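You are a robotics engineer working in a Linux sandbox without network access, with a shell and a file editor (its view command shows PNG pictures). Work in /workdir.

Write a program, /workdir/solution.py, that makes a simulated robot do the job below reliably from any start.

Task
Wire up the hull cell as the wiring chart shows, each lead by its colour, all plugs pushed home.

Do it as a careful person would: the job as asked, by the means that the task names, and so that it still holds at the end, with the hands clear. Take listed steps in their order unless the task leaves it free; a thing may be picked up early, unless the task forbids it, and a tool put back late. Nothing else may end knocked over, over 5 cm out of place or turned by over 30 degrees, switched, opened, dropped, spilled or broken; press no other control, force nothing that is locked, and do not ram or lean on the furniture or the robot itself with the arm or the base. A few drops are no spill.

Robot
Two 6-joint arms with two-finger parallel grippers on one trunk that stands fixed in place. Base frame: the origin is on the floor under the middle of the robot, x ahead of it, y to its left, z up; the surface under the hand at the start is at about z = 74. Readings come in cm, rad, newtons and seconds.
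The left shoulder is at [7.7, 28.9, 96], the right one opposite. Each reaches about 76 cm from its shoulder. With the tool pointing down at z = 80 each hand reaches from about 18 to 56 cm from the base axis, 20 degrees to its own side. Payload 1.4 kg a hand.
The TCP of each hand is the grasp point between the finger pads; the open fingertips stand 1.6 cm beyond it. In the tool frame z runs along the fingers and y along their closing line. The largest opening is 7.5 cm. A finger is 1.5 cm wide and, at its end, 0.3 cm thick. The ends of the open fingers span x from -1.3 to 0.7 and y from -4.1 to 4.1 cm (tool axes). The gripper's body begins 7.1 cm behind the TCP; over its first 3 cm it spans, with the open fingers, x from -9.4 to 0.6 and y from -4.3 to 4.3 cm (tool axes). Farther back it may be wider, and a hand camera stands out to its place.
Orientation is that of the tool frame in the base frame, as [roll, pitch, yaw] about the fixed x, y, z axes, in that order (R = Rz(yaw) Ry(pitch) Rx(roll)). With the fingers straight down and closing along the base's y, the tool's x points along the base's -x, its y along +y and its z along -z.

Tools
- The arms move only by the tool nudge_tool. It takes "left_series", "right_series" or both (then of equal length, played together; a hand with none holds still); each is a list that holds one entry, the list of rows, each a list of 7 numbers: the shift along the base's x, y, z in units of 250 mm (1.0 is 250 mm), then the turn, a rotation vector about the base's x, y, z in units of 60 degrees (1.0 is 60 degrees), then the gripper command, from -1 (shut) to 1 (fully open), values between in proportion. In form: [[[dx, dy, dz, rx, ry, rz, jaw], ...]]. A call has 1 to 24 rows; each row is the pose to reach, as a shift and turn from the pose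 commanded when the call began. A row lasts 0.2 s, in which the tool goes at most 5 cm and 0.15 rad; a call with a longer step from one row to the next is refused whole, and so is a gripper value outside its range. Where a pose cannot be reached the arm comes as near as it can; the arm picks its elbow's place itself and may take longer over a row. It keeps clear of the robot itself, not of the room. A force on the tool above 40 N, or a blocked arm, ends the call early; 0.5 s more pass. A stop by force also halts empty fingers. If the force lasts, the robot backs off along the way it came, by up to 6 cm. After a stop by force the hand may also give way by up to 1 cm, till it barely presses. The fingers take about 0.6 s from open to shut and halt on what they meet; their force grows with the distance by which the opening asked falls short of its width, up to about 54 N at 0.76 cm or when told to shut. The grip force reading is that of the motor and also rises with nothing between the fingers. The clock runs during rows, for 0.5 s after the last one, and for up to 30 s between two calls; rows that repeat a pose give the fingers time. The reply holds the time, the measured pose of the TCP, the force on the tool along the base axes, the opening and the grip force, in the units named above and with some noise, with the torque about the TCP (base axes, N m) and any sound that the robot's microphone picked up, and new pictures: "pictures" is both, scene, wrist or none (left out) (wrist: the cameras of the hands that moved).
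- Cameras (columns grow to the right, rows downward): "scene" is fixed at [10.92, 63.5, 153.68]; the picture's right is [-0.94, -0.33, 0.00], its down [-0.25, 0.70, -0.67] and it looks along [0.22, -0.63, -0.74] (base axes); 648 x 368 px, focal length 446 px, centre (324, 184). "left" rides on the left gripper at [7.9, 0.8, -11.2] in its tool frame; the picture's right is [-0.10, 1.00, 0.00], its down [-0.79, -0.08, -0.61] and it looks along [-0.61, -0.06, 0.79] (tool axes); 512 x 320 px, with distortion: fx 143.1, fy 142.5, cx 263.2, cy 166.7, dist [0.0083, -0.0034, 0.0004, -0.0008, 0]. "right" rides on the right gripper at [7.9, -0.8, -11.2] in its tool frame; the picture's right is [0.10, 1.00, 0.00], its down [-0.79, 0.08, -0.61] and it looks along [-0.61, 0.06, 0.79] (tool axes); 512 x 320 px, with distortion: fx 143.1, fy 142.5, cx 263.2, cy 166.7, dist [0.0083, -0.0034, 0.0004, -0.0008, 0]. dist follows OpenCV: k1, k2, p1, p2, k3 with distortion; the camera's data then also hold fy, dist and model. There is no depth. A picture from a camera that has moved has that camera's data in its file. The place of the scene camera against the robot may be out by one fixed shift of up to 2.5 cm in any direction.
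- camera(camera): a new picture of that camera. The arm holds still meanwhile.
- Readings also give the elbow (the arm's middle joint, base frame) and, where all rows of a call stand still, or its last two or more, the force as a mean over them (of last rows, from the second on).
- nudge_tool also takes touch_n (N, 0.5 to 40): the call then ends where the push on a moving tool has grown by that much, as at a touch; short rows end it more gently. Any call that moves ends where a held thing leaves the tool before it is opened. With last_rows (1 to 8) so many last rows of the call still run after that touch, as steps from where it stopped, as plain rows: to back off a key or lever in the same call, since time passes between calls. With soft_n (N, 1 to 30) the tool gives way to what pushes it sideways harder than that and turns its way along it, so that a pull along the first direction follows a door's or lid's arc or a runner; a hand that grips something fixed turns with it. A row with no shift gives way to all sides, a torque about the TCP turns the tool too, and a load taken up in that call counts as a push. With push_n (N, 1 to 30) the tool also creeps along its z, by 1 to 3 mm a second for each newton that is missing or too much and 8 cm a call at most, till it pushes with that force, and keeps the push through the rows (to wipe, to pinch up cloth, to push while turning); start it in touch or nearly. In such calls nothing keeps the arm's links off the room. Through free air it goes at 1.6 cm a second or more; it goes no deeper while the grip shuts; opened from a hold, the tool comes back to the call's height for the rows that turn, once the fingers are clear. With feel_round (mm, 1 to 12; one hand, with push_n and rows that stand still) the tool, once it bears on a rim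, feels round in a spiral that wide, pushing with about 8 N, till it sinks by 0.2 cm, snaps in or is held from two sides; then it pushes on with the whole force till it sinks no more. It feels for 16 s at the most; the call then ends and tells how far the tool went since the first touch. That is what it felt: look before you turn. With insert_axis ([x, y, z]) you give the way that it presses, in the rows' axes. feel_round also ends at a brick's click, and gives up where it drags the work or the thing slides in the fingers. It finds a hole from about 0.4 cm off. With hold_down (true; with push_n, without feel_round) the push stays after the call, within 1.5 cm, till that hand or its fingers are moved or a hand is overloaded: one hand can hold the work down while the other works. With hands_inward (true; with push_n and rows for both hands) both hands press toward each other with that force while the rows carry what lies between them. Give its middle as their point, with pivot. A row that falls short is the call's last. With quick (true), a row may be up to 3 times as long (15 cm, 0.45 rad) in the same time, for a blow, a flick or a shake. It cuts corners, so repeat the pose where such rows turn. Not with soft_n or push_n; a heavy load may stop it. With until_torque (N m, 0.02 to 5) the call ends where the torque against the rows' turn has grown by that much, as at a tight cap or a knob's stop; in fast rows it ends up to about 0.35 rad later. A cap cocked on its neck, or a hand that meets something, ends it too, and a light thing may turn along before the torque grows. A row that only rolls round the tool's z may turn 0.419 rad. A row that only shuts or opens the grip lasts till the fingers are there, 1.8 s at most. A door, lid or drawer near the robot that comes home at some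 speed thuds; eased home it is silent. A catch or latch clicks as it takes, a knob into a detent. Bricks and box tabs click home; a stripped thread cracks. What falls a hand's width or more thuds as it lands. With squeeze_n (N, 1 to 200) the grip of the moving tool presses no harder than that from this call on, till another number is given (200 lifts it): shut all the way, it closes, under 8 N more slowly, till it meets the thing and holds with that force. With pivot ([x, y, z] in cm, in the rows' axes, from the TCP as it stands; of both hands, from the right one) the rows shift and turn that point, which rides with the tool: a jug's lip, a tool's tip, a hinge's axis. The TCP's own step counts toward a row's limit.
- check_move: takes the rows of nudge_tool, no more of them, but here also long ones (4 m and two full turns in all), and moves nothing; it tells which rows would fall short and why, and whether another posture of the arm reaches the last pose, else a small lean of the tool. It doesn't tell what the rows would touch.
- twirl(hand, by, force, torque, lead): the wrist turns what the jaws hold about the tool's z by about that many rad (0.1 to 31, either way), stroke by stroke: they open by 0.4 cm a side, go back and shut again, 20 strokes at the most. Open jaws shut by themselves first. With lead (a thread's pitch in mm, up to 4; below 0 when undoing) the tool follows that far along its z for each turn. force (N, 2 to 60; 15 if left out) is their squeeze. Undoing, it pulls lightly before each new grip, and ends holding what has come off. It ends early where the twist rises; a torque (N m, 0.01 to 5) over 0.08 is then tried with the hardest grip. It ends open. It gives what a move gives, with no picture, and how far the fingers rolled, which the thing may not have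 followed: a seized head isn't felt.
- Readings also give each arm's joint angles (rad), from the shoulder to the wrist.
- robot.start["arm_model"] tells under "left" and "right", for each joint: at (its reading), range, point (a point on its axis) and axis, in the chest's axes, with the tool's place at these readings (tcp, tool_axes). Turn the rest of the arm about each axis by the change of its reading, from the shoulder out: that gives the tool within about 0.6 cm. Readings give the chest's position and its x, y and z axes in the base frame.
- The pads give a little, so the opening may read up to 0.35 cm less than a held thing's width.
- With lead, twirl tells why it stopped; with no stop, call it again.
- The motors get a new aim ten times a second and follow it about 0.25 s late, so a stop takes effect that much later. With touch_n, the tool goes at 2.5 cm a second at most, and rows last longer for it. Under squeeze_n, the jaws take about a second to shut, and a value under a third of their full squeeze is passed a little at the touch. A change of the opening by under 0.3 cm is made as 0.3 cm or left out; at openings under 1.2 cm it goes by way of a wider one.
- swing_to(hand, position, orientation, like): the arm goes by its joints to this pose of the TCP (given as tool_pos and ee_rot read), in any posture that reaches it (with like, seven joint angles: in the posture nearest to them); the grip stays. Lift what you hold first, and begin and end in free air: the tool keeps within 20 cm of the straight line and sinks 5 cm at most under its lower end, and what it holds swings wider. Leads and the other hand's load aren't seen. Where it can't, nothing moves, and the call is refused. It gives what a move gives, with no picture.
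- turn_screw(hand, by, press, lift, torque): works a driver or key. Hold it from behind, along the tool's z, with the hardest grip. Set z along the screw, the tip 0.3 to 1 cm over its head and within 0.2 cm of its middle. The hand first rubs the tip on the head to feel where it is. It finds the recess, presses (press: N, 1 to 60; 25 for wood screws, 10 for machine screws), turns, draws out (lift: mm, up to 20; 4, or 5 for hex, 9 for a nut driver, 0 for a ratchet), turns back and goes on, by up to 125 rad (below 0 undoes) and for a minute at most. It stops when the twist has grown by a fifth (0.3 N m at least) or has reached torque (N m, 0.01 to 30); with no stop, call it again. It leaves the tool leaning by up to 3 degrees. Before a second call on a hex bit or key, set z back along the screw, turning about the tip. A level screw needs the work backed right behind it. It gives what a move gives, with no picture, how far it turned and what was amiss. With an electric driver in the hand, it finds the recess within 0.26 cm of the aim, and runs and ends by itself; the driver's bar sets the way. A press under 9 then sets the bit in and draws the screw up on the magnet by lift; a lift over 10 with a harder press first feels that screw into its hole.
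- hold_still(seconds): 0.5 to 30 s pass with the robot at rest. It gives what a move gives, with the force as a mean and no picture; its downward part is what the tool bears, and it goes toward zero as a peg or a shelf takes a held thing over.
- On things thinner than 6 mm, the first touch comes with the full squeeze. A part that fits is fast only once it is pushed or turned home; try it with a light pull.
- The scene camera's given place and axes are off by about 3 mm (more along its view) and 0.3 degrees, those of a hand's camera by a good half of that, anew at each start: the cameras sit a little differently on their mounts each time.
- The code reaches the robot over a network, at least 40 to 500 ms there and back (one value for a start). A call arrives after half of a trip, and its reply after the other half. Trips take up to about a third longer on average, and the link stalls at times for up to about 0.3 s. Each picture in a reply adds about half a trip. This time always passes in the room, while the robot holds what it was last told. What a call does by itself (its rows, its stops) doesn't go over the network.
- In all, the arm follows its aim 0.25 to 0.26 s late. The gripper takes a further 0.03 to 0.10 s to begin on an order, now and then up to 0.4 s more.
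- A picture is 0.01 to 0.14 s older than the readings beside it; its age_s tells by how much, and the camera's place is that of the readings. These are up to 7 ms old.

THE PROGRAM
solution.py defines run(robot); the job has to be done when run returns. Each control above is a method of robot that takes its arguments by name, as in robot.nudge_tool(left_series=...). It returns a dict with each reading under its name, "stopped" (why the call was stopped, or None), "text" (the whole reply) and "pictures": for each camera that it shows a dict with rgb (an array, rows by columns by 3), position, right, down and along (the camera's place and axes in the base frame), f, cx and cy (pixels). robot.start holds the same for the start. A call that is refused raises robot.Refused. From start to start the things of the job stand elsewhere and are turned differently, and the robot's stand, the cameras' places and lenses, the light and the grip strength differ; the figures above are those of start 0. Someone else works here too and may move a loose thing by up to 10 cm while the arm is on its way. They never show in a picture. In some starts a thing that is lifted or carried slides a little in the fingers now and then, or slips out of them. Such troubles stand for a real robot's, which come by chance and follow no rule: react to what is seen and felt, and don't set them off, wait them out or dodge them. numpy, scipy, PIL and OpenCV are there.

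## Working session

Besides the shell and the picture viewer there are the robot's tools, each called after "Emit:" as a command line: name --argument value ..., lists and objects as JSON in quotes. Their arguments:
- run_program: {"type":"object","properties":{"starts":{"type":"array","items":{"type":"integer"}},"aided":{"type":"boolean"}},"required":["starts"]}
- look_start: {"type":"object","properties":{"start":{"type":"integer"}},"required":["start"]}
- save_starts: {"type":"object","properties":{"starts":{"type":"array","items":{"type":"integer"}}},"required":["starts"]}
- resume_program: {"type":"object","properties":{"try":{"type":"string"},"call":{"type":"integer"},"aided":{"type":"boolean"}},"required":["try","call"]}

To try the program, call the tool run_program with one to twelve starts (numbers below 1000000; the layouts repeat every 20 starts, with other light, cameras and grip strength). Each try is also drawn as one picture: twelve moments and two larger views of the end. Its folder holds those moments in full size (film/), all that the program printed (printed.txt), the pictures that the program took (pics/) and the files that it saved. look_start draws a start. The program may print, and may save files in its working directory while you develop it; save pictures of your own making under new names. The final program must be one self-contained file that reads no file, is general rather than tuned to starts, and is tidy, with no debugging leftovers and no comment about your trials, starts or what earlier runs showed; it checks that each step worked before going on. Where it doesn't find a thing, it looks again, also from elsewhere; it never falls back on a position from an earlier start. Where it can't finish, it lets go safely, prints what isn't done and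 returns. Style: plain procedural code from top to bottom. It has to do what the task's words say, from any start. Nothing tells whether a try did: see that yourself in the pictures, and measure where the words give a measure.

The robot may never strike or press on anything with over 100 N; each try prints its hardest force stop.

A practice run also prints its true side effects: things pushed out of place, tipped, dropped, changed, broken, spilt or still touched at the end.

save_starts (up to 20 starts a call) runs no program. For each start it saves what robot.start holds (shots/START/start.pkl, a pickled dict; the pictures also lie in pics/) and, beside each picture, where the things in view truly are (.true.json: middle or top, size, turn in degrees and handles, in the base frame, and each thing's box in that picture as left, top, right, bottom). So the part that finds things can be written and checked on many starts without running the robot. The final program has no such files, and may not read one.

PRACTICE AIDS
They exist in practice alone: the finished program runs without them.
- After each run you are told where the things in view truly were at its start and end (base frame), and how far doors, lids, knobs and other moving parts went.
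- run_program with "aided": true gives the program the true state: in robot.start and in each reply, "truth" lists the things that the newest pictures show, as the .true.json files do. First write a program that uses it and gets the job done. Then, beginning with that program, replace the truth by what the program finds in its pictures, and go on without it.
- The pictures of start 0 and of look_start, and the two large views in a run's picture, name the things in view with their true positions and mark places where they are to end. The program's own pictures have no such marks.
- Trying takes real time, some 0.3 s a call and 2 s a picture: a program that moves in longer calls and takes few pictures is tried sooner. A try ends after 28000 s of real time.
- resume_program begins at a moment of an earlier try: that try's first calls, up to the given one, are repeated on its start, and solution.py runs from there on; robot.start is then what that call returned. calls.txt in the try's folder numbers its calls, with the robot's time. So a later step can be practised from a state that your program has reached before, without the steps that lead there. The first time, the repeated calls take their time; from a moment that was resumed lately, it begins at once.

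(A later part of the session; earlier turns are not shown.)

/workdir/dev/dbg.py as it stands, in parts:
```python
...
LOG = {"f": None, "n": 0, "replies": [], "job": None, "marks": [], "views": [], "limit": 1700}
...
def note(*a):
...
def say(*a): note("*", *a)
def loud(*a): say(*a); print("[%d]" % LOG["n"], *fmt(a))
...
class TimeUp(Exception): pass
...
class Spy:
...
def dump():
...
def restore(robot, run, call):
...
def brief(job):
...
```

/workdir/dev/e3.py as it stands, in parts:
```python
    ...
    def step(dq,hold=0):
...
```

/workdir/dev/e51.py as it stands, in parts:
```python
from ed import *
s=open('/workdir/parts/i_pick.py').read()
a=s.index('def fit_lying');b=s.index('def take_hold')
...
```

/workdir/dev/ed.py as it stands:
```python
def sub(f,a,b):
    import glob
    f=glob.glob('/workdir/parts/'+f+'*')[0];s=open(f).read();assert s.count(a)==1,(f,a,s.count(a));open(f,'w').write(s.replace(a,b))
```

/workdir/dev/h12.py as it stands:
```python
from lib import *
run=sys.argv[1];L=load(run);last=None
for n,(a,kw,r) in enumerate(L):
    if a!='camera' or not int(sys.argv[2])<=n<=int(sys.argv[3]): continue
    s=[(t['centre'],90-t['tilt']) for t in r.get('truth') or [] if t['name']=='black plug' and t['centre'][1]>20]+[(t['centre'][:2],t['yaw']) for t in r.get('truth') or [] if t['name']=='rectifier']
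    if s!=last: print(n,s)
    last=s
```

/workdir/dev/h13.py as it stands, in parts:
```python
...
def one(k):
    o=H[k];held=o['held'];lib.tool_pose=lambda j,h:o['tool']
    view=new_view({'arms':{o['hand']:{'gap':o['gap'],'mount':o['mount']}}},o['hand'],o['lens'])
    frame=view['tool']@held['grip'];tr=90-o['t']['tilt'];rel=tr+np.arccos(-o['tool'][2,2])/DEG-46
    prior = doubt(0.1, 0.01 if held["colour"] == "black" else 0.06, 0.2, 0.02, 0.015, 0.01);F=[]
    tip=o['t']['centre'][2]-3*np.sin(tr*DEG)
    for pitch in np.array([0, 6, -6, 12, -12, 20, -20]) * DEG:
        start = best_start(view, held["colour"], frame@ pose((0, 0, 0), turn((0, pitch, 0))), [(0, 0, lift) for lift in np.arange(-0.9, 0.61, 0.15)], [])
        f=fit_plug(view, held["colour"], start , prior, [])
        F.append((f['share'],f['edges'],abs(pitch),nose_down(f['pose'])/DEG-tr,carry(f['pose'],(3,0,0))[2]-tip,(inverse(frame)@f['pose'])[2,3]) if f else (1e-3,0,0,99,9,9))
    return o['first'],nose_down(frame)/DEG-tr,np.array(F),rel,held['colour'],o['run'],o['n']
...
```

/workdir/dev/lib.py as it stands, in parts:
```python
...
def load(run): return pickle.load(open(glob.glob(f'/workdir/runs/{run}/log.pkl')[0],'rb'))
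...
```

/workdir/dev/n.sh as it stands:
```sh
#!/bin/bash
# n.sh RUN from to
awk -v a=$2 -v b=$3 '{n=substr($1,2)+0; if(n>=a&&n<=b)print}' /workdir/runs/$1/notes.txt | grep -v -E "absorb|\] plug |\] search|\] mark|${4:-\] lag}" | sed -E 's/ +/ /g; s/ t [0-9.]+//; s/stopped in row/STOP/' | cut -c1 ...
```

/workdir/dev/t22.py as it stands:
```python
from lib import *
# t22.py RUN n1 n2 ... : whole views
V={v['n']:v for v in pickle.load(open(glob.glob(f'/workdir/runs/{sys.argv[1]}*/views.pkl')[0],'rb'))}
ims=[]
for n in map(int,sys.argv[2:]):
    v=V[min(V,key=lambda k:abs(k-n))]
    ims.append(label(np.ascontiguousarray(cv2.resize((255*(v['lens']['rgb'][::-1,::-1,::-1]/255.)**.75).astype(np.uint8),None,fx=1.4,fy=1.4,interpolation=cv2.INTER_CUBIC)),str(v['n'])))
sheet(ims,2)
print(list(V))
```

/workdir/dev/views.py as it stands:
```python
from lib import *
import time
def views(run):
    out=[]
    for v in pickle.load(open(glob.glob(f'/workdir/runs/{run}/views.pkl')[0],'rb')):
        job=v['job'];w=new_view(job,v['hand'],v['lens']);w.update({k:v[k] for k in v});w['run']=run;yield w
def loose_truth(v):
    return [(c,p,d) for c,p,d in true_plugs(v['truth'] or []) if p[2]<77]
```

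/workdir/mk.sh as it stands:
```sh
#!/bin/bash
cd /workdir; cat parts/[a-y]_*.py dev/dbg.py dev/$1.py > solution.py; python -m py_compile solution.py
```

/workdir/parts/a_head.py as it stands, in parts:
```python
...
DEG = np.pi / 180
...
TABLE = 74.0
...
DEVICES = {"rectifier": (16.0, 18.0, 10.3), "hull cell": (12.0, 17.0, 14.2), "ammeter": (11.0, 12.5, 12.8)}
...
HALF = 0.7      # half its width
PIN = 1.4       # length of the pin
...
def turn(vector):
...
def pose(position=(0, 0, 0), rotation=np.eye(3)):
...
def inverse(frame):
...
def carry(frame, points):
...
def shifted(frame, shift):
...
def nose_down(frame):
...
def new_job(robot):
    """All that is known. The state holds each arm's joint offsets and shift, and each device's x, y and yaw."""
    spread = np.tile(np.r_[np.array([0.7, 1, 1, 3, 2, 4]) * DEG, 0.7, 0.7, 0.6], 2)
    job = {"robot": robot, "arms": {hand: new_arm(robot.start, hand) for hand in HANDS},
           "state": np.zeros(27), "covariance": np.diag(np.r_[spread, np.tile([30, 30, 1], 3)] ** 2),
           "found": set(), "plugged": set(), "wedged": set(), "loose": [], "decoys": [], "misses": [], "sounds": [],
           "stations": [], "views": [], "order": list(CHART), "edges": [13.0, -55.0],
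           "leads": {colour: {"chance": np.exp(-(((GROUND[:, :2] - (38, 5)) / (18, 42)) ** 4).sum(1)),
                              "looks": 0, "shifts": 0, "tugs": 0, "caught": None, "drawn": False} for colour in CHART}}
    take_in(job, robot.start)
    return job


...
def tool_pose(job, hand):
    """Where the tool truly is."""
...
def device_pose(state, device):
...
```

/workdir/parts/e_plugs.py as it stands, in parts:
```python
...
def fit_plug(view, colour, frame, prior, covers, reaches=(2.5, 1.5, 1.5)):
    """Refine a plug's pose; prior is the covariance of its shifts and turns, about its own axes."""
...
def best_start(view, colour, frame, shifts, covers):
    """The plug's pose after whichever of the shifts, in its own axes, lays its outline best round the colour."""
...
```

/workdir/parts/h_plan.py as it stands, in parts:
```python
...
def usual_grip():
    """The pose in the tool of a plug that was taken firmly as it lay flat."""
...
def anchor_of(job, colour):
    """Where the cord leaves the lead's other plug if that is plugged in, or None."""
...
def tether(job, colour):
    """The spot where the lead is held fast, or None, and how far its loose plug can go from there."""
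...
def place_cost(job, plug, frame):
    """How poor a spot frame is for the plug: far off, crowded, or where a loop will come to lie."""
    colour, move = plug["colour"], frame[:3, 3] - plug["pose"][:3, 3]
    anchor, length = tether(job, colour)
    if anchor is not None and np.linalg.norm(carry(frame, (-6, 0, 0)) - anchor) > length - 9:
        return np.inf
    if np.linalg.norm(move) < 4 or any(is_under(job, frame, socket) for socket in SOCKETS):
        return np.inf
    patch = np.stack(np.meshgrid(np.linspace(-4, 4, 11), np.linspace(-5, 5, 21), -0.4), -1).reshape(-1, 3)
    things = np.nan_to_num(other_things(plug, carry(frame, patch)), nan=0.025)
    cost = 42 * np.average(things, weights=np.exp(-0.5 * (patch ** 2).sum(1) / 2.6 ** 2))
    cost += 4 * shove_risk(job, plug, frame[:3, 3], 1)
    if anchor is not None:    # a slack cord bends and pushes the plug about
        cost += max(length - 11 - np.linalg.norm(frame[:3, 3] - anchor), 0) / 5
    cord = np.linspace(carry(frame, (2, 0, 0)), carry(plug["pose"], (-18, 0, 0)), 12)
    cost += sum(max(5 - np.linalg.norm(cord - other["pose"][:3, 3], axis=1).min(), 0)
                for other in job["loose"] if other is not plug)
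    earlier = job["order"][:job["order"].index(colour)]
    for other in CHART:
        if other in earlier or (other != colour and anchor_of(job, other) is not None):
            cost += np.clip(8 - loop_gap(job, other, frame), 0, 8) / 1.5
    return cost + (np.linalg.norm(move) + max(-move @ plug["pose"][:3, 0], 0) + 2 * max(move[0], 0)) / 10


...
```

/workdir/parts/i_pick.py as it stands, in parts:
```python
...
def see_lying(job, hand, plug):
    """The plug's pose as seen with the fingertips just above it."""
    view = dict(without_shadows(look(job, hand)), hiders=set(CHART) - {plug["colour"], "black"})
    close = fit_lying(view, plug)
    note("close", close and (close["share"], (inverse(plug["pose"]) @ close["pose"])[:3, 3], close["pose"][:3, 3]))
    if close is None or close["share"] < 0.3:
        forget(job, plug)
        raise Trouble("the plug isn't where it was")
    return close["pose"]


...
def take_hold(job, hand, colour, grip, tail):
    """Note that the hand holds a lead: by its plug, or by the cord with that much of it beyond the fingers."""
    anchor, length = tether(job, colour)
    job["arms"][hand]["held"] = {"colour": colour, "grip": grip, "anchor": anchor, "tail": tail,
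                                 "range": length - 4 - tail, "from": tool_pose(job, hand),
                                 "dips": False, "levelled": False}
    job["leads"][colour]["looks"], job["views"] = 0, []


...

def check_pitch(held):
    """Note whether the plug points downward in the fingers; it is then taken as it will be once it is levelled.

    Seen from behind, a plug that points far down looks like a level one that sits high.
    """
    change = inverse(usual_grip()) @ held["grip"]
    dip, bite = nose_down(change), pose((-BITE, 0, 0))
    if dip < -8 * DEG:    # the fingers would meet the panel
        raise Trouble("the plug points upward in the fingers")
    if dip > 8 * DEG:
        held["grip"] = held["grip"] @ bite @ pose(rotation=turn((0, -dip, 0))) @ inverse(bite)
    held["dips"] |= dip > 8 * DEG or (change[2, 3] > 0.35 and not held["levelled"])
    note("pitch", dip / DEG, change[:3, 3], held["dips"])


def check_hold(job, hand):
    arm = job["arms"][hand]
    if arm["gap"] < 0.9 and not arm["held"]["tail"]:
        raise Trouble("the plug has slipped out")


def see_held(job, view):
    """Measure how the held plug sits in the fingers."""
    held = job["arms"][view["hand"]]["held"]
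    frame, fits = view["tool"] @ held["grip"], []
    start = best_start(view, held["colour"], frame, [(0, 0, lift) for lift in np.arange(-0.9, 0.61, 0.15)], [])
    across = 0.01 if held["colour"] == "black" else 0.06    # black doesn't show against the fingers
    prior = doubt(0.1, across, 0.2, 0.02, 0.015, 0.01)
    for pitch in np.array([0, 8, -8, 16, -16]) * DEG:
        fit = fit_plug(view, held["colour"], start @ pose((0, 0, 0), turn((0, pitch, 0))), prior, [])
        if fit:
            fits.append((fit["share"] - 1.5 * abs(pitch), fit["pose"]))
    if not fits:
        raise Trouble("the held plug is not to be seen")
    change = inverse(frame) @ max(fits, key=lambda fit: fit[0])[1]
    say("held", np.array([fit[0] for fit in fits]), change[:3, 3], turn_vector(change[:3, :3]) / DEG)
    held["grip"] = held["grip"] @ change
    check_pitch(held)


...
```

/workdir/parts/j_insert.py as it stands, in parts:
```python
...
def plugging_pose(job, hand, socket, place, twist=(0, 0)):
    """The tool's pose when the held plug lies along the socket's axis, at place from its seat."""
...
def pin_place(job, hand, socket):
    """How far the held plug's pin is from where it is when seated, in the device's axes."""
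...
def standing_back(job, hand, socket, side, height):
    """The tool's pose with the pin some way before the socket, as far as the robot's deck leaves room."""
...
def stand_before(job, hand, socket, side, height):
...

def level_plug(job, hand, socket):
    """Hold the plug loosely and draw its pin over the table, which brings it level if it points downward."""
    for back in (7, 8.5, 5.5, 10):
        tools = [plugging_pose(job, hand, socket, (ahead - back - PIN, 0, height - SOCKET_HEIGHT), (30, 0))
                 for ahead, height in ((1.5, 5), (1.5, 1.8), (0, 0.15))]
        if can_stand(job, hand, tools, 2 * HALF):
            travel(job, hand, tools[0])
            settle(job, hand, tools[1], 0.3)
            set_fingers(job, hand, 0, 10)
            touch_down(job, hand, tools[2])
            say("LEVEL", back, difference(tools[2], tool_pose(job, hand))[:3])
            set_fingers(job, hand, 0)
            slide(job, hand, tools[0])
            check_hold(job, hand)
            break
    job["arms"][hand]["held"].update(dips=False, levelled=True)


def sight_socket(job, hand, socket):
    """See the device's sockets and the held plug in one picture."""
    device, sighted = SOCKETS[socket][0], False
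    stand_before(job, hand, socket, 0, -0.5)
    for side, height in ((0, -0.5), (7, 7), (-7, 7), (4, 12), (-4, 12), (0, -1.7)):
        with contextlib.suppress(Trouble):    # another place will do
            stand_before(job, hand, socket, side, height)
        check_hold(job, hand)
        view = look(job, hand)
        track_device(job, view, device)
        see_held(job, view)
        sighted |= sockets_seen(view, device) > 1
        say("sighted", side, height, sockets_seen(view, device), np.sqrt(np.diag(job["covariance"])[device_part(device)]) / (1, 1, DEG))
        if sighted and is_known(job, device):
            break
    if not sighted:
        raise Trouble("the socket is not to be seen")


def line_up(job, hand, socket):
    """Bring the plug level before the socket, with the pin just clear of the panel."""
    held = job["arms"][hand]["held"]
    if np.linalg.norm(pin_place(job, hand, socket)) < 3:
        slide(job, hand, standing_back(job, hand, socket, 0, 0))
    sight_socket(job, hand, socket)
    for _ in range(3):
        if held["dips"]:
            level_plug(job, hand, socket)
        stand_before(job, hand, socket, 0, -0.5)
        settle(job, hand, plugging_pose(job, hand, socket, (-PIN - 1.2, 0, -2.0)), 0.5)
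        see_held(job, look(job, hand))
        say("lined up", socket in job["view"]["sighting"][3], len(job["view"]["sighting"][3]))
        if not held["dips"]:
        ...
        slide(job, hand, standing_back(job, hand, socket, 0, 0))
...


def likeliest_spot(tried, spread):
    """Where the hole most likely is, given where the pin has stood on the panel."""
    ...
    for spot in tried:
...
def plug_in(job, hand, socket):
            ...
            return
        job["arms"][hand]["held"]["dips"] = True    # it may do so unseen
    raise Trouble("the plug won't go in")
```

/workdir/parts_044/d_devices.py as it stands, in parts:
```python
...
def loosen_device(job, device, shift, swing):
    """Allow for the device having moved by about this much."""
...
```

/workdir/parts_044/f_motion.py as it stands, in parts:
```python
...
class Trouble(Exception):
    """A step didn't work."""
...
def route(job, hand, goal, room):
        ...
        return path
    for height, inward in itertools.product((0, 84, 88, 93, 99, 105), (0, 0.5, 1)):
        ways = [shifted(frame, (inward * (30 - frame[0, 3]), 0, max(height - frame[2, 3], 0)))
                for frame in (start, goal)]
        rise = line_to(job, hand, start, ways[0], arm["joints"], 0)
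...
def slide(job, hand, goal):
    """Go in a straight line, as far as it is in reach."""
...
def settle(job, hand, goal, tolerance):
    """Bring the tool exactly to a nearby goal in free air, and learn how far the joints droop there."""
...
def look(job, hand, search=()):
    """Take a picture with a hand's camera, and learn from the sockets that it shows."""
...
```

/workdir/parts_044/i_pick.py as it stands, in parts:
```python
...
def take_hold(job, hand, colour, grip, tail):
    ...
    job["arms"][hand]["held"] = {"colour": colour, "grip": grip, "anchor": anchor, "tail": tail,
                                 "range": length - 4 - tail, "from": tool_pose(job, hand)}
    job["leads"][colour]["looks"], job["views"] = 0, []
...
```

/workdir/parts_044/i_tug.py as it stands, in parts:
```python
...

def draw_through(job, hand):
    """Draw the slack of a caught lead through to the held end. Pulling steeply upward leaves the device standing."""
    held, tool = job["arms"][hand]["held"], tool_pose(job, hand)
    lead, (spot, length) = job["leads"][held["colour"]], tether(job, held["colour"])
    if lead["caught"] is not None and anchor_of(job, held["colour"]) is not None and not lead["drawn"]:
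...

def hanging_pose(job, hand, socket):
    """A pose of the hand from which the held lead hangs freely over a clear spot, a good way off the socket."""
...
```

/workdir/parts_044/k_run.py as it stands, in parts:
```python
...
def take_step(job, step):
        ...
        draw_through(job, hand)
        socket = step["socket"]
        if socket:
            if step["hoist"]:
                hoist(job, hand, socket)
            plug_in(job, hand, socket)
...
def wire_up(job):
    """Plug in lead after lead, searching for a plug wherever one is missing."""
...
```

```bash
cd /workdir && cat > dev/e70.py <<'E'
from ed import sub
import re
s=open('parts/j_insert.py').read()
a=s.index('def level_plug');b=s.index('def sight_socket')
s=s[:a]+s[b:]
a=s.index('def line_up');b=s.index('def likeliest_spot')
s=s[:a]+'''def line_up(job, hand, socket):
    """Bring the plug level before the socket, with the pin just clear of the panel."""
    if np.linalg.norm(pin_place(job, hand, socket)) < 3:
        slide(job, hand, standing_back(job, hand, socket, 0, 0))
    sight_socket(job, hand, socket)
    stand_before(job, hand, socket, 0, -0.5)
    settle(job, hand, plugging_pose(job, hand, socket, (-PIN - 1.2, 0, -2.0)), 0.5)
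    see_held(job, look(job, hand))
    say("lined up", socket in job["view"]["sighting"][3], len(job["view"]["sighting"][3]))
    settle(job, hand, plugging_pose(job, hand, socket, (-PIN - 1.0, 0, 0)), 0.25)


'''+s[b:]
s=s.replace('''        job["arms"][hand]["held"]["dips"] = True    # it may do so unseen\n''','')
open('parts/j_insert.py','w').write(s)
s=open('parts/i_pick.py').read()
a=s.index('def check_pitch');b=s.index('def check_hold')
s=s[:a]+'''def check_pitch(held):
    """With the plug askew in the fingers, they would meet the panel or the camera would meet the table."""
    dip = nose_down(inverse(usual_grip()) @ held["grip"])
    note("pitch", dip / DEG)
    if not -8 * DEG < dip < 10 * DEG:
        raise Trouble("the plug sits askew in the fingers")


'''+s[b:]
open('parts/i_pick.py','w').write(s)
sub('i_pick','''"from": tool_pose(job, hand),
                                 "dips": False, "levelled": False}''','''"from": tool_pose(job, hand)}''')
sub('i_pick','''    start = best_start(view, held["colour"], frame, [(0, 0, lift) for lift in np.arange(-0.9, 0.61, 0.15)], [])
''','''    lifts = [(0, 0, lift) for lift in np.arange(-0.9, 0.61, 0.15)]
''')
sub('i_pick','''    for pitch in np.array([0, 8, -8, 16, -16]) * DEG:
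        fit = fit_plug(view, held["colour"], start @ pose((0, 0, 0), turn((0, pitch, 0))), prior, [])
''','''    for pitch in np.array([0, 6, -6, 12, -12, 20, -20]) * DEG:
        start = best_start(view, held["colour"], frame @ pose(rotation=turn((0, pitch, 0))), lifts, [])
        fit = fit_plug(view, held["colour"], start, prior, [])
''')
sub('k_','''        draw_through(job, hand)
        socket = step["socket"]
        if socket:
''','''        socket = step["socket"]
        if socket:
            draw_through(job, hand)
''')
E
PYTHONPATH=dev:$PYTHONPATH python dev/e70.py
cat > dev/r3.py <<'E'

_see = see_held
def see_held(job, view):
    held = job["arms"][view["hand"]]["held"]; fr = view["tool"] @ held["grip"]
    T = [t for t in LOG["views"][-1]["truth"] or [] if t["name"] == held["colour"] + " plug" and np.linalg.norm(t["centre"] - fr[:3, 3]) < 3]
    try: _see(job, view)
    finally: say("HELD", held["colour"], "true", [round(90 - t["tilt"] + np.arccos(-view["tool"][2, 2]) / DEG - 46) for t in T], "est", round(nose_down(inverse(usual_grip()) @ held["grip"]) / DEG), (inverse(usual_grip()) @ held["grip"])[:3, 3])
_plug_in = plug_in
def plug_in(job, hand, socket):
    _plug_in(job, hand, socket)
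    if {"MINUS", "CATHODE"} <= job["plugged"]: raise TimeUp()
LOG["limit"] = 620
final_run = run
def run(robot):
    try:
        if robot.start["time"] > 1:
            job = restore(robot, *eval(open("/workdir/tmp/from.txt").read())); wire_up(job)
        else: final_run(Spy(robot))
    except TimeUp: loud("time is up")
    except Exception: loud(traceback.format_exc()[-600:])
    finally: dump(); brief(LOG["job"])
E
echo '("046_start263",108)' > tmp/from.txt; ./mk.sh r3; grep -n "mark" runs/046_start263/notes.txt | sed -n 1,12p; sed -n 105,110p runs/046_start263/calls.txt | cut -c1-100
```

```text
146:[47] mark step cpu 8
174:[60] mark picked cpu 10
185:[66] mark step cpu 10
216:[79] mark picked cpu 11
276:[108] mark step cpu 12
287:[112] mark step cpu 13
312:[124] mark picked cpu 15
328:[131] mark step cpu 16
354:[143] mark picked cpu 19
368:[149] mark step cpu 19
397:[162] mark step cpu 22
406:[166] mark step cpu 25
105 240.5 s nudge_tool
106 242.8 s nudge_tool
107 244.3 s nudge_tool
108 245.8 s nudge_tool
109 251.6 s nudge_tool
110 253.0 s nudge_tool
```

```bash
cd /workdir && sed -n 100,116p runs/046_start263/calls.txt | cut -c1-100; dev/n.sh 046_start263 104 113; head -3 runs/046_start263/calls.txt; cat runs/041_start3/solution.py | tail -20
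```

```text
100 228.7 s nudge_tool
101 231.0 s nudge_tool
102 233.3 s nudge_tool
103 235.8 s nudge_tool
104 238.1 s nudge_tool
105 240.5 s nudge_tool
106 242.8 s nudge_tool
107 244.3 s nudge_tool
108 245.8 s nudge_tool
109 251.6 s nudge_tool
110 253.0 s nudge_tool
111 254.5 s hold_still
112 254.7 s camera
113 258.1 s nudge_tool
114 259.6 s hold_still
115 259.7 s camera
116 262.8 s nudge_tool
[104] l 8 [44.71, 16.64, 79.56] F [-18.2, 0.1, 4.0] gap 1.29 57.80 
[104] * push (2.5, 0) 24 1.39 
[105] l 9 [44.5, 16.48, 79.1] F [-0.2, -0.1, -1.5] gap 1.29 58.00 snap
[105] * snap True
[106] l 8 [44.43, 16.39, 79.13] F [0.6, 1.3, -2.6] gap 1.29 57.80 
[106] * slid 1.20
[107] l 3 [44.36, 16.48, 79.08] F [-0.9, -0.6, -1.7] gap 3.00 0.10 
[108] l 4 [41.28, 16.25, 84.16] F [3.5, -0.7, -1.5] gap 3.00 0.10 
[108] * search ['black'] True
[109] l 24 [42.07, 47.78, 84.73] F [-8.5, -4.1, 0.1] gap 7.44 0.10 
[110] l 4 [45.27, 47.75, 84.7] F [-5.3, -1.5, 0.1] gap 7.44 0.00 
[112] * STEP black [50.43 45.72] 81 left shift skew/tilt/lean [0, 0, 0] clutter 0.00 cost 4.50 share 0.96 r 23
[113] l 8 [49.89, 47.48, 83.33] F [-14.7, -6.2, 0.1] gap 2.97 0.10 
1 5.0 s nudge_tool
2 7.5 s nudge_tool
3 7.9 s camera
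def brief(job):
    L = open("notes.txt").read().split("\n")
    loud("plugged", len(job["plugged"]), "steps", sum("gripped" in l for l in L), "cpu", round(time.process_time()), [l.split("TROUBLE ")[1][:28] for l in L if "TROUBLE" in l][:8])

def show(job, tag):
    r = job["robot"].camera(camera="scene"); cv2.imwrite(f"s_{tag}.png", r["pictures"]["scene"]["rgb"][..., ::-1])
    print(tag, tool_pose(job, "left")[:3, 3].round(), job["reply"]["left_ft_force"], [(np.round(t["centre"], 1).tolist(), t["yaw"], t.get("tilt")) for t in r["truth"] if t["name"] in ("black plug", "rectifier")], job["sounds"][-2:])

def run(robot):
    job = restore(robot, "032_start3", 47); job["edges"] = [18, -23]
    try:
        show(job, "0")
        plug = max([p for p in job["loose"] if p["colour"] == "black"], key=lambda p: p["pose"][1, 3])
        step = dict(choose_grip(job, "left", plug, shifting_grips()), sockets=socket_costs(job, "black"))
        step = go_to_plug(job, step); step["grip"]["bite"] = 0.6; tell(job, step); pick(job, step); show(job, "1")
        start = tool_pose(job, "left")
        for k, goal in enumerate([(46, 43.5, 82), (41, 43.5, 89), (35, 42, 96), (32, 42, 101), (30, 42, 105), (29, 42, 108), (28, 42, 111), (27, 42, 114), (27, 38, 116)]):
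            slide(job, "left", hand_pose(goal, heading(start) + np.pi - min(k, 4) * 15 * DEG, min(k, 5) * 12 * DEG)); show(job, str(k + 2))
    except Exception: loud(traceback.format_exc()[-600:])
    finally: dump()
```

Emit:
resume_program --try "046_start263" --call 108 --aided true

```text
start 263: the program ran to its end; ended at 464 s after 91 calls; force stops 0; side effects: none; picture: runs/047_start263/film.png
truly, at the start (base frame, cm): red lead middle [28.5, 11.0, 74.3]; red plug middle [29.1, 38.6, 74.7], turned 62.0 degrees; red plug middle [27.6, -16.7, 74.7], turned 96.0 degrees; yellow lead middle [32.6, 5.1, 74.3]; yellow plug middle [33.3, 24.8, 74.7], turned 121.0 degrees; yellow plug middle [32.1, -14.6, 74.7], turned 98.0 degrees; black lead middle [47.0, 23.0, 74.3]; black plug middle [50.0, 46.5, 74.8], turned 82.0 degrees; black plug middle [43.9, -0.5, 74.7], turned 82.0 degrees; blue lead middle [41.1, 7.7, 74.3]; blue plug middle [41.6, 31.4, 74.7], turned 93.0 degrees; blue plug middle [40.7, -16.0, 74.7], turned 93.0 degrees; rectifier middle [53.9, 31.0, 79.2], turned -83.0 degrees; hull cell middle [53.8, 11.0, 81.1], turned -89.0 degrees; ammeter middle [55.2, -7.6, 80.4], turned -97.0 degrees; green specimen middle [38.5, 56.0, 75.2], turned 58.0 degrees
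truly, at the end (base frame, cm): red lead middle [28.5, 11.0, 74.3]; red plug middle [29.1, 38.6, 74.7], turned 62.0 degrees; red plug middle [27.6, -16.7, 74.7], turned 96.0 degrees; yellow lead middle [32.6, 5.1, 74.3]; yellow plug middle [33.4, 24.8, 74.7], turned 99.0 degrees; yellow plug middle [32.1, -14.6, 74.7], turned 89.0 degrees; black lead middle [42.4, 29.8, 75.5]; black plug middle [42.6, 33.1, 78.3], turned -106.0 degrees; black plug middle [46.5, 16.6, 78.2], turned 168.0 degrees; blue lead middle [35.1, 6.7, 74.6]; blue plug middle [38.4, 27.4, 74.8], turned -132.0 degrees; blue plug middle [41.6, -15.4, 74.7], turned 50.0 degrees; rectifier middle [53.0, 30.1, 79.2], turned -76.0 degrees; green specimen middle [38.5, 56.0, 75.2], turned 58.0 degrees; green specimen middle [45.5, 56.0, 75.2], turned -53.0 degrees; hull cell middle [53.9, 11.0, 81.1], turned -90.0 degrees
[199] time is up
[199] plugged 2 steps 3 cpu 10 ["the hand didn't get there"]
```

```bash
cd /workdir; dev/n.sh 047_start263 120 200 "\] lag|settle|lying|rub|\]  *l [0-9]" | head -70; python dev/t22.py 047_start263 128 148 152 160
```

```text
[122] * gently 1.35 10.20
[123] * gripped [-0.27 -0.14 -0.26] 1.29 56.20
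[125] * TROUBLE the hand didn't get there
[127] * AIM left [-25.53 -39.41 -14.36 57.54 27.29 -25.39]
[134] * AIM left [ 26.92 28.54 25.78 -59.29 -29.45 26.29]
[134] * STEP blue [42.19 30.98] 85 left shift skew/tilt/lean [-20, -30, 0] back clutter 0.04 cost 4.11 share 0.75 r 28
[138] * STEP blue [41.95 30.89] 89 left shift skew/tilt/lean [-20, -30, 0] back clutter 0.00 cost 3.89 share 0.96 r 22
[141] close (np.float64(0.9438202247191011), array([ 0.14, 0.01, -0.33]), array([41.94, 31.05, 74.37]))
[141] * lies -1.89 -2.81 74.37 -30.00 0.00
[144] * gently 1.38 11.50
[145] * gripped [-0.17 0.03 -0.09] 1.32 58.20
[152] * STEP black [39.84 46.22] 103 left MINUS skew/tilt/lean [-25, 46, 0] clutter 0.00 cost 1.00 share 0.88 r 30
[156] * STEP black [39.89 46.09] 103 left MINUS skew/tilt/lean [-25, 46, 0] clutter 0.00 cost 1.00 share 0.90 r 20
[159] close (np.float64(0.8142857142857143), array([-0.14, 0.23, 0.5 ]), array([39.71, 45.91, 75.11]))
[159] * lies 14.64 -0.74 75.11 SUITED 31.36 0.00
[162] * gently 1.38 10.80
[163] * gripped [-0.25 0.03 -0.03] 1.32 58.20
[164] pitch 0.00
[165] * DRAWN [37.55 39.99 92.62] 21.55 [7.7, -1.4, -17.9]
[169] * held [ 0.16 0.01 -0.01 -0.14 -0.09 -0.38 -0.33] [-0.01 -0. -0.26] [-0.05 -0.06 0.01]
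[169] pitch -0.06
[169] * HELD black true [-4] est 0 [ 0.05 -0. -0.17]
[169] * sighted 0 -0.50 0 [1.15 1.16 5.02]
[172] * moved rectifier 6 [-0.68 -2.11 0.12]
[172] * held [ 0.36 -0.01 0.22 -0.1 -0.11 -0.24 -0.34] [-0.01 0. 0.54] [ 0.18 -0.85 0.2 ]
[172] pitch -0.92
[172] * HELD black true [-4] est -1 [0.04 0. 0.36]
[172] * sighted 7 7 3 [0.58 0.59 0.72]
[177] * held [ 0.28 -0.05 -0.13 -0.18 -0.3 -0.24 -0.38] [-0.01 0. 0. ] [ 0.5 -0.58 0.06]
[177] pitch -1.50
[177] * HELD black true [-4] est -1 [0.03 0. 0.36]
[177] * lined up True 6
[183] * entered 1 [-1.74 -0.08 -0. ] [-1.24 0.07 0.04]
[184] * push (0, 0) 17 0.90 
[185] * push (0, 0) 21 1.01 
[186] * push (0, 0) 24 1.14 
[188] * push (2.5, 0) 24 1.27 
[190] * push (-2.5, 0) 24 1.31 
[192] * push (0, 2.2) 24 1.34 
[194] * push (0, -2.2) 24 1.36 
[196] * push (5, 0) 24 1.76 SNAP
[196] * snap True
[197] * slid 1.45
[199] * time is up
[199] * plugged 2 steps 3 cpu 10 ["the hand didn't get there"]
[3, 5, 7, 9, 11, 13, 15, 19, 21, 23, 25, 27, 29, 31, 34, 37, 39, 42, 44, 47, 52, 55, 66, 71, 74, 83, 95, 112, 115, 119, 133, 138, 141, 152, 156, 159, 169, 172, 177]
```

View /workdir/tmp/a.png

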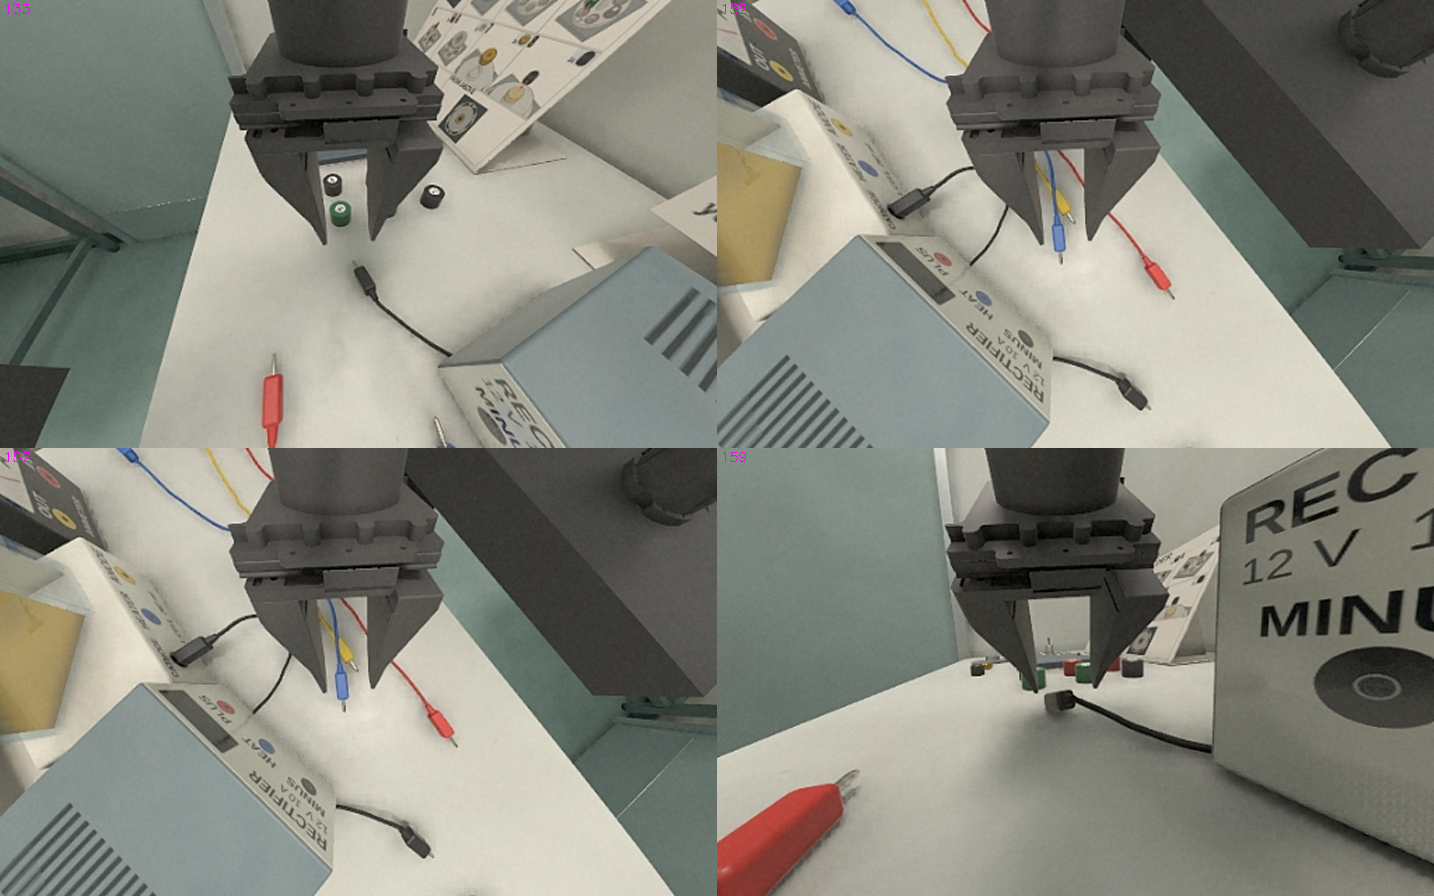

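```bash
cd /workdir && dev/n.sh 047_start263 123 134 | head -40; dev/n.sh 047_start263 163 169 | head -20; python dev/h12.py 047_start263 0 100 2>/dev/null | head; python - <<'E'
import sys;sys.path.insert(0,'dev')
from lib import *
for a,kw,r in load('047_start263'):
    if a=='camera': print(r['time'],[(t['name'],t['centre'],t['yaw']) for t in r['truth'] if t['name'] in('rectifier',)], [(np.round(t['corners'],1).tolist()) for t in r['truth'] if t['name']=='black lead'])
E
```

```text
[123] l 3 [49.92, 45.95, 75.72] F [-1.1, -1.1, 1.0] gap 1.29 56.20 
[123] * gripped [-0.27 -0.14 -0.26] 1.29 56.20
[124] l 4 [49.16, 44.87, 78.66] F [4.9, -0.8, -7.6] gap 1.29 56.60 
[125] l 11 [41.35, 44.41, 79.3] F [13.8, -1.2, -8.7] gap 1.29 56.40 
[125] * TROUBLE the hand didn't get there
[126] l 3 [42.06, 43.71, 80.32] F [3.4, -2.6, -9.7] gap 1.29 56.80 
[127] l 14 [42.27, 43.59, 80.71] F [4.0, -5.7, -9.5] gap 1.29 56.80 
[127] * AIM left [-25.53 -39.41 -14.36 57.54 27.29 -25.39]
[128] l 4 [39.83, 45.05, 80.95] F [10.1, -3.1, -9.3] gap 1.29 56.50 
[129] l 4 [39.27, 45.82, 78.76] F [3.6, -3.5, -0.2] gap 1.29 56.40 
[130] l 20 [38.76, 45.75, 77.41] F [2.9, -2.6, -1.7] gap 1.29 56.50 
[131] l 3 [37.81, 46.6, 77.26] F [2.2, 0.8, -0.8] gap 3.18 0.10 
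[132] l 5 [37.27, 46.18, 86.05] F [-0.3, 0.4, -2.1] gap 3.18 0.10 
[134] l 14 [37.52, 46.11, 86.59] F [-1.5, -1.8, -0.6] gap 3.18 0.00 
[134] * AIM left [ 26.92 28.54 25.78 -59.29 -29.45 26.29]
[134] * STEP blue [42.19 30.98] 85 left shift skew/tilt/lean [-20, -30, 0] back clutter 0.04 cost 4.11 share 0.75 r 28
[163] l 3 [39.49, 44.34, 76.43] F [-2.2, -1.1, 0.0] gap 1.32 58.20 
[163] * gripped [-0.25 0.03 -0.03] 1.32 58.20
[164] l 5 [40.83, 42.25, 81.55] F [7.9, -3.9, -12.1] gap 1.32 58.30 
[164] pitch 0.00
[165] l 9 [36.79, 40.3, 92.46] F [7.7, -1.4, -17.9] gap 1.32 57.60 
[165] * DRAWN [37.55 39.99 92.62] 21.55 [7.7, -1.4, -17.9]
[166] l 15 [35.36, 34.4, 81.84] F [-1.4, -0.2, 2.9] gap 1.32 58.00 
[167] l 3 [35.17, 34.51, 78.43] F [-0.7, 0.8, 2.8] gap 1.32 58.00 
[168] l 2 [34.95, 34.55, 78.26] F [-2.5, 1.2, 0.4] gap 1.32 57.70 
[169] * held [ 0.16 0.01 -0.01 -0.14 -0.09 -0.38 -0.33] [-0.01 -0. -0.26] [-0.05 -0.06 0.01]
[169] pitch -0.06
[169] * HELD black true [-4] est 0 [ 0.05 -0. -0.17]
[169] * sighted 0 -0.50 0 [1.15 1.16 5.02]
4 [([50.0, 46.5, 74.8], -3)]
11 [([50.0, 46.5, 74.8], -3), ([53.8, 31.0], -83.0)]
25 [([39.2, 46.4, 75.0], 16)]
30 [([39.2, 46.4, 75.0], 16), ([53.1, 30.2], -77.0)]
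48 [([39.2, 46.4, 75.0], 16)]
61 [([37.6, 34.9, 77.6], -3), ([52.9, 30.0], -76.0)]
64 [([37.2, 41.7, 85.7], -4), ([52.9, 30.0], -76.0)]
69 [([40.5, 32.5, 76.1], -3), ([52.9, 30.0], -76.0)]Traceback (most recent call last):
  File "<stdin>", line 4, in <module>
KeyError: 'time'
```

```bash
cd /workdir && cat > dev/e71.py <<'E'
from ed import sub
s=open('parts/i_tug.py').read()
a=s.index('def draw_through');b=s.index('def hanging_pose')
s=s[:a]+'''def draw_through(job, hand, goal):
    """Draw as much of a caught lead through as it takes to reach goal or, given None, all of its slack.

    Pulling steeply upward leaves the device standing.
    """
    colour, tool = job["arms"][hand]["held"]["colour"], tool_pose(job, hand)
    lead, (spot, length) = job["leads"][colour], tether(job, colour)
    if lead["caught"] is None or anchor_of(job, colour) is None:
        return
    length = length if goal is None else min(np.linalg.norm(goal[:3, 3] - spot), length)
    if length > lead["drawn"] + 1:
        nearest = min(DEVICES, key=lambda device: np.linalg.norm(device_pose(job["state"], device)[:3, 3] - spot))
        loosen_device(job, nearest, 1, 5 * DEG)
        way = np.array([-0.54, 0.1 * np.sign(tool[1, 3] - spot[1]), 0.83])
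        slide(job, hand, pose(spot + (length + 3) * way, tool[:3, :3]))    # the arm gives by about 3 cm
        say("DRAWN", tool_pose(job, hand)[:3, 3], length, job["reply"][hand + "_ft_force"])
        check_hold(job, hand)
        lead["drawn"] = length


'''+s[b:]
open('parts/i_tug.py','w').write(s)
sub('a_','"drawn": False','"drawn": 0')
sub('k_','''        socket = step["socket"]
        if socket:
            draw_through(job, hand)
''','''        draw_through(job, hand, place)
        socket = step["socket"]
        if socket:
''')
sub('f_','''    for height, inward in itertools.product((0, 84, 88, 93, 99, 105), (0, 0.5, 1)):
        ways = [shifted(frame, (inward * (30 - frame[0, 3]), 0, max(height - frame[2, 3], 0)))
''','''    for x, height, inward in itertools.product((30, 36), (0, 84, 88, 93, 99, 105), (0, 0.5, 1)):
        ways = [shifted(frame, (inward * (x - frame[0, 3]), 0, max(height - frame[2, 3], 0)))
''')
sub('h_','''    if anchor is not None and np.linalg.norm(carry(frame, (-6, 0, 0)) - anchor) > length - 9:
        return np.inf
''','''    if anchor is not None:
        now, then = (np.linalg.norm(carry(place, (-6, 0, 0)) - anchor) for place in (plug["pose"], frame))
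        if then > max(length - 9, now):
            return np.inf
''')
sub('i_pick','''    return close["pose"]
''','''    return shifted(close["pose"], (0, 0, max(TABLE + HALF / 2 - close["pose"][2, 3], 0)))    # never deep in the table
''')
E
PYTHONPATH=dev:$PYTHONPATH python dev/e71.py && ./mk.sh r3
```

```text
(no output)
```

```bash
cd /workdir && cat > dev/full.py <<'E'

_see = see_held
def see_held(job, view):
    held = job["arms"][view["hand"]]["held"]; fr = view["tool"] @ held["grip"]
    T = [t for t in LOG["views"][-1]["truth"] or [] if t["name"] == held["colour"] + " plug" and np.linalg.norm(t["centre"] - fr[:3, 3]) < 3]
    try: _see(job, view)
    finally: say("HELD", held["colour"], "true", [round(90 - t["tilt"] + np.arccos(-view["tool"][2, 2]) / DEG - 46) for t in T], "est", round(nose_down(inverse(usual_grip()) @ held["grip"]) / DEG), (inverse(usual_grip()) @ held["grip"])[:3, 3])
final_run = run
def run(robot):
    try: final_run(Spy(robot))
    except TimeUp: loud("time is up")
    except Exception: loud(traceback.format_exc()[-600:])
    finally: dump(); brief(LOG["job"])
E
./mk.sh full && python - <<'E'
import sys;sys.path.insert(0,'/workdir/dev')
import subprocess
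print(subprocess.run("cd /workdir; python dev/m8.py 046_start243 165 234; python dev/m8.py 046_start263 112",shell=True,capture_output=True,text=True))
E
```

```text
CompletedProcess(args='cd /workdir; python dev/m8.py 046_start243 165 234; python dev/m8.py 046_start263 112', returncode=0, stdout='165 black [29.42 26.88] -103 left MINUS 2.3 False  t 0.0\n234 black [28.79 27.57] -103 left MINUS 8.5 False  t 0.2\n112 black [50.43 45.72] 81 left None 4.5 False -> [39.  45.5] 81 101 t 0.9\n', stderr='')
```

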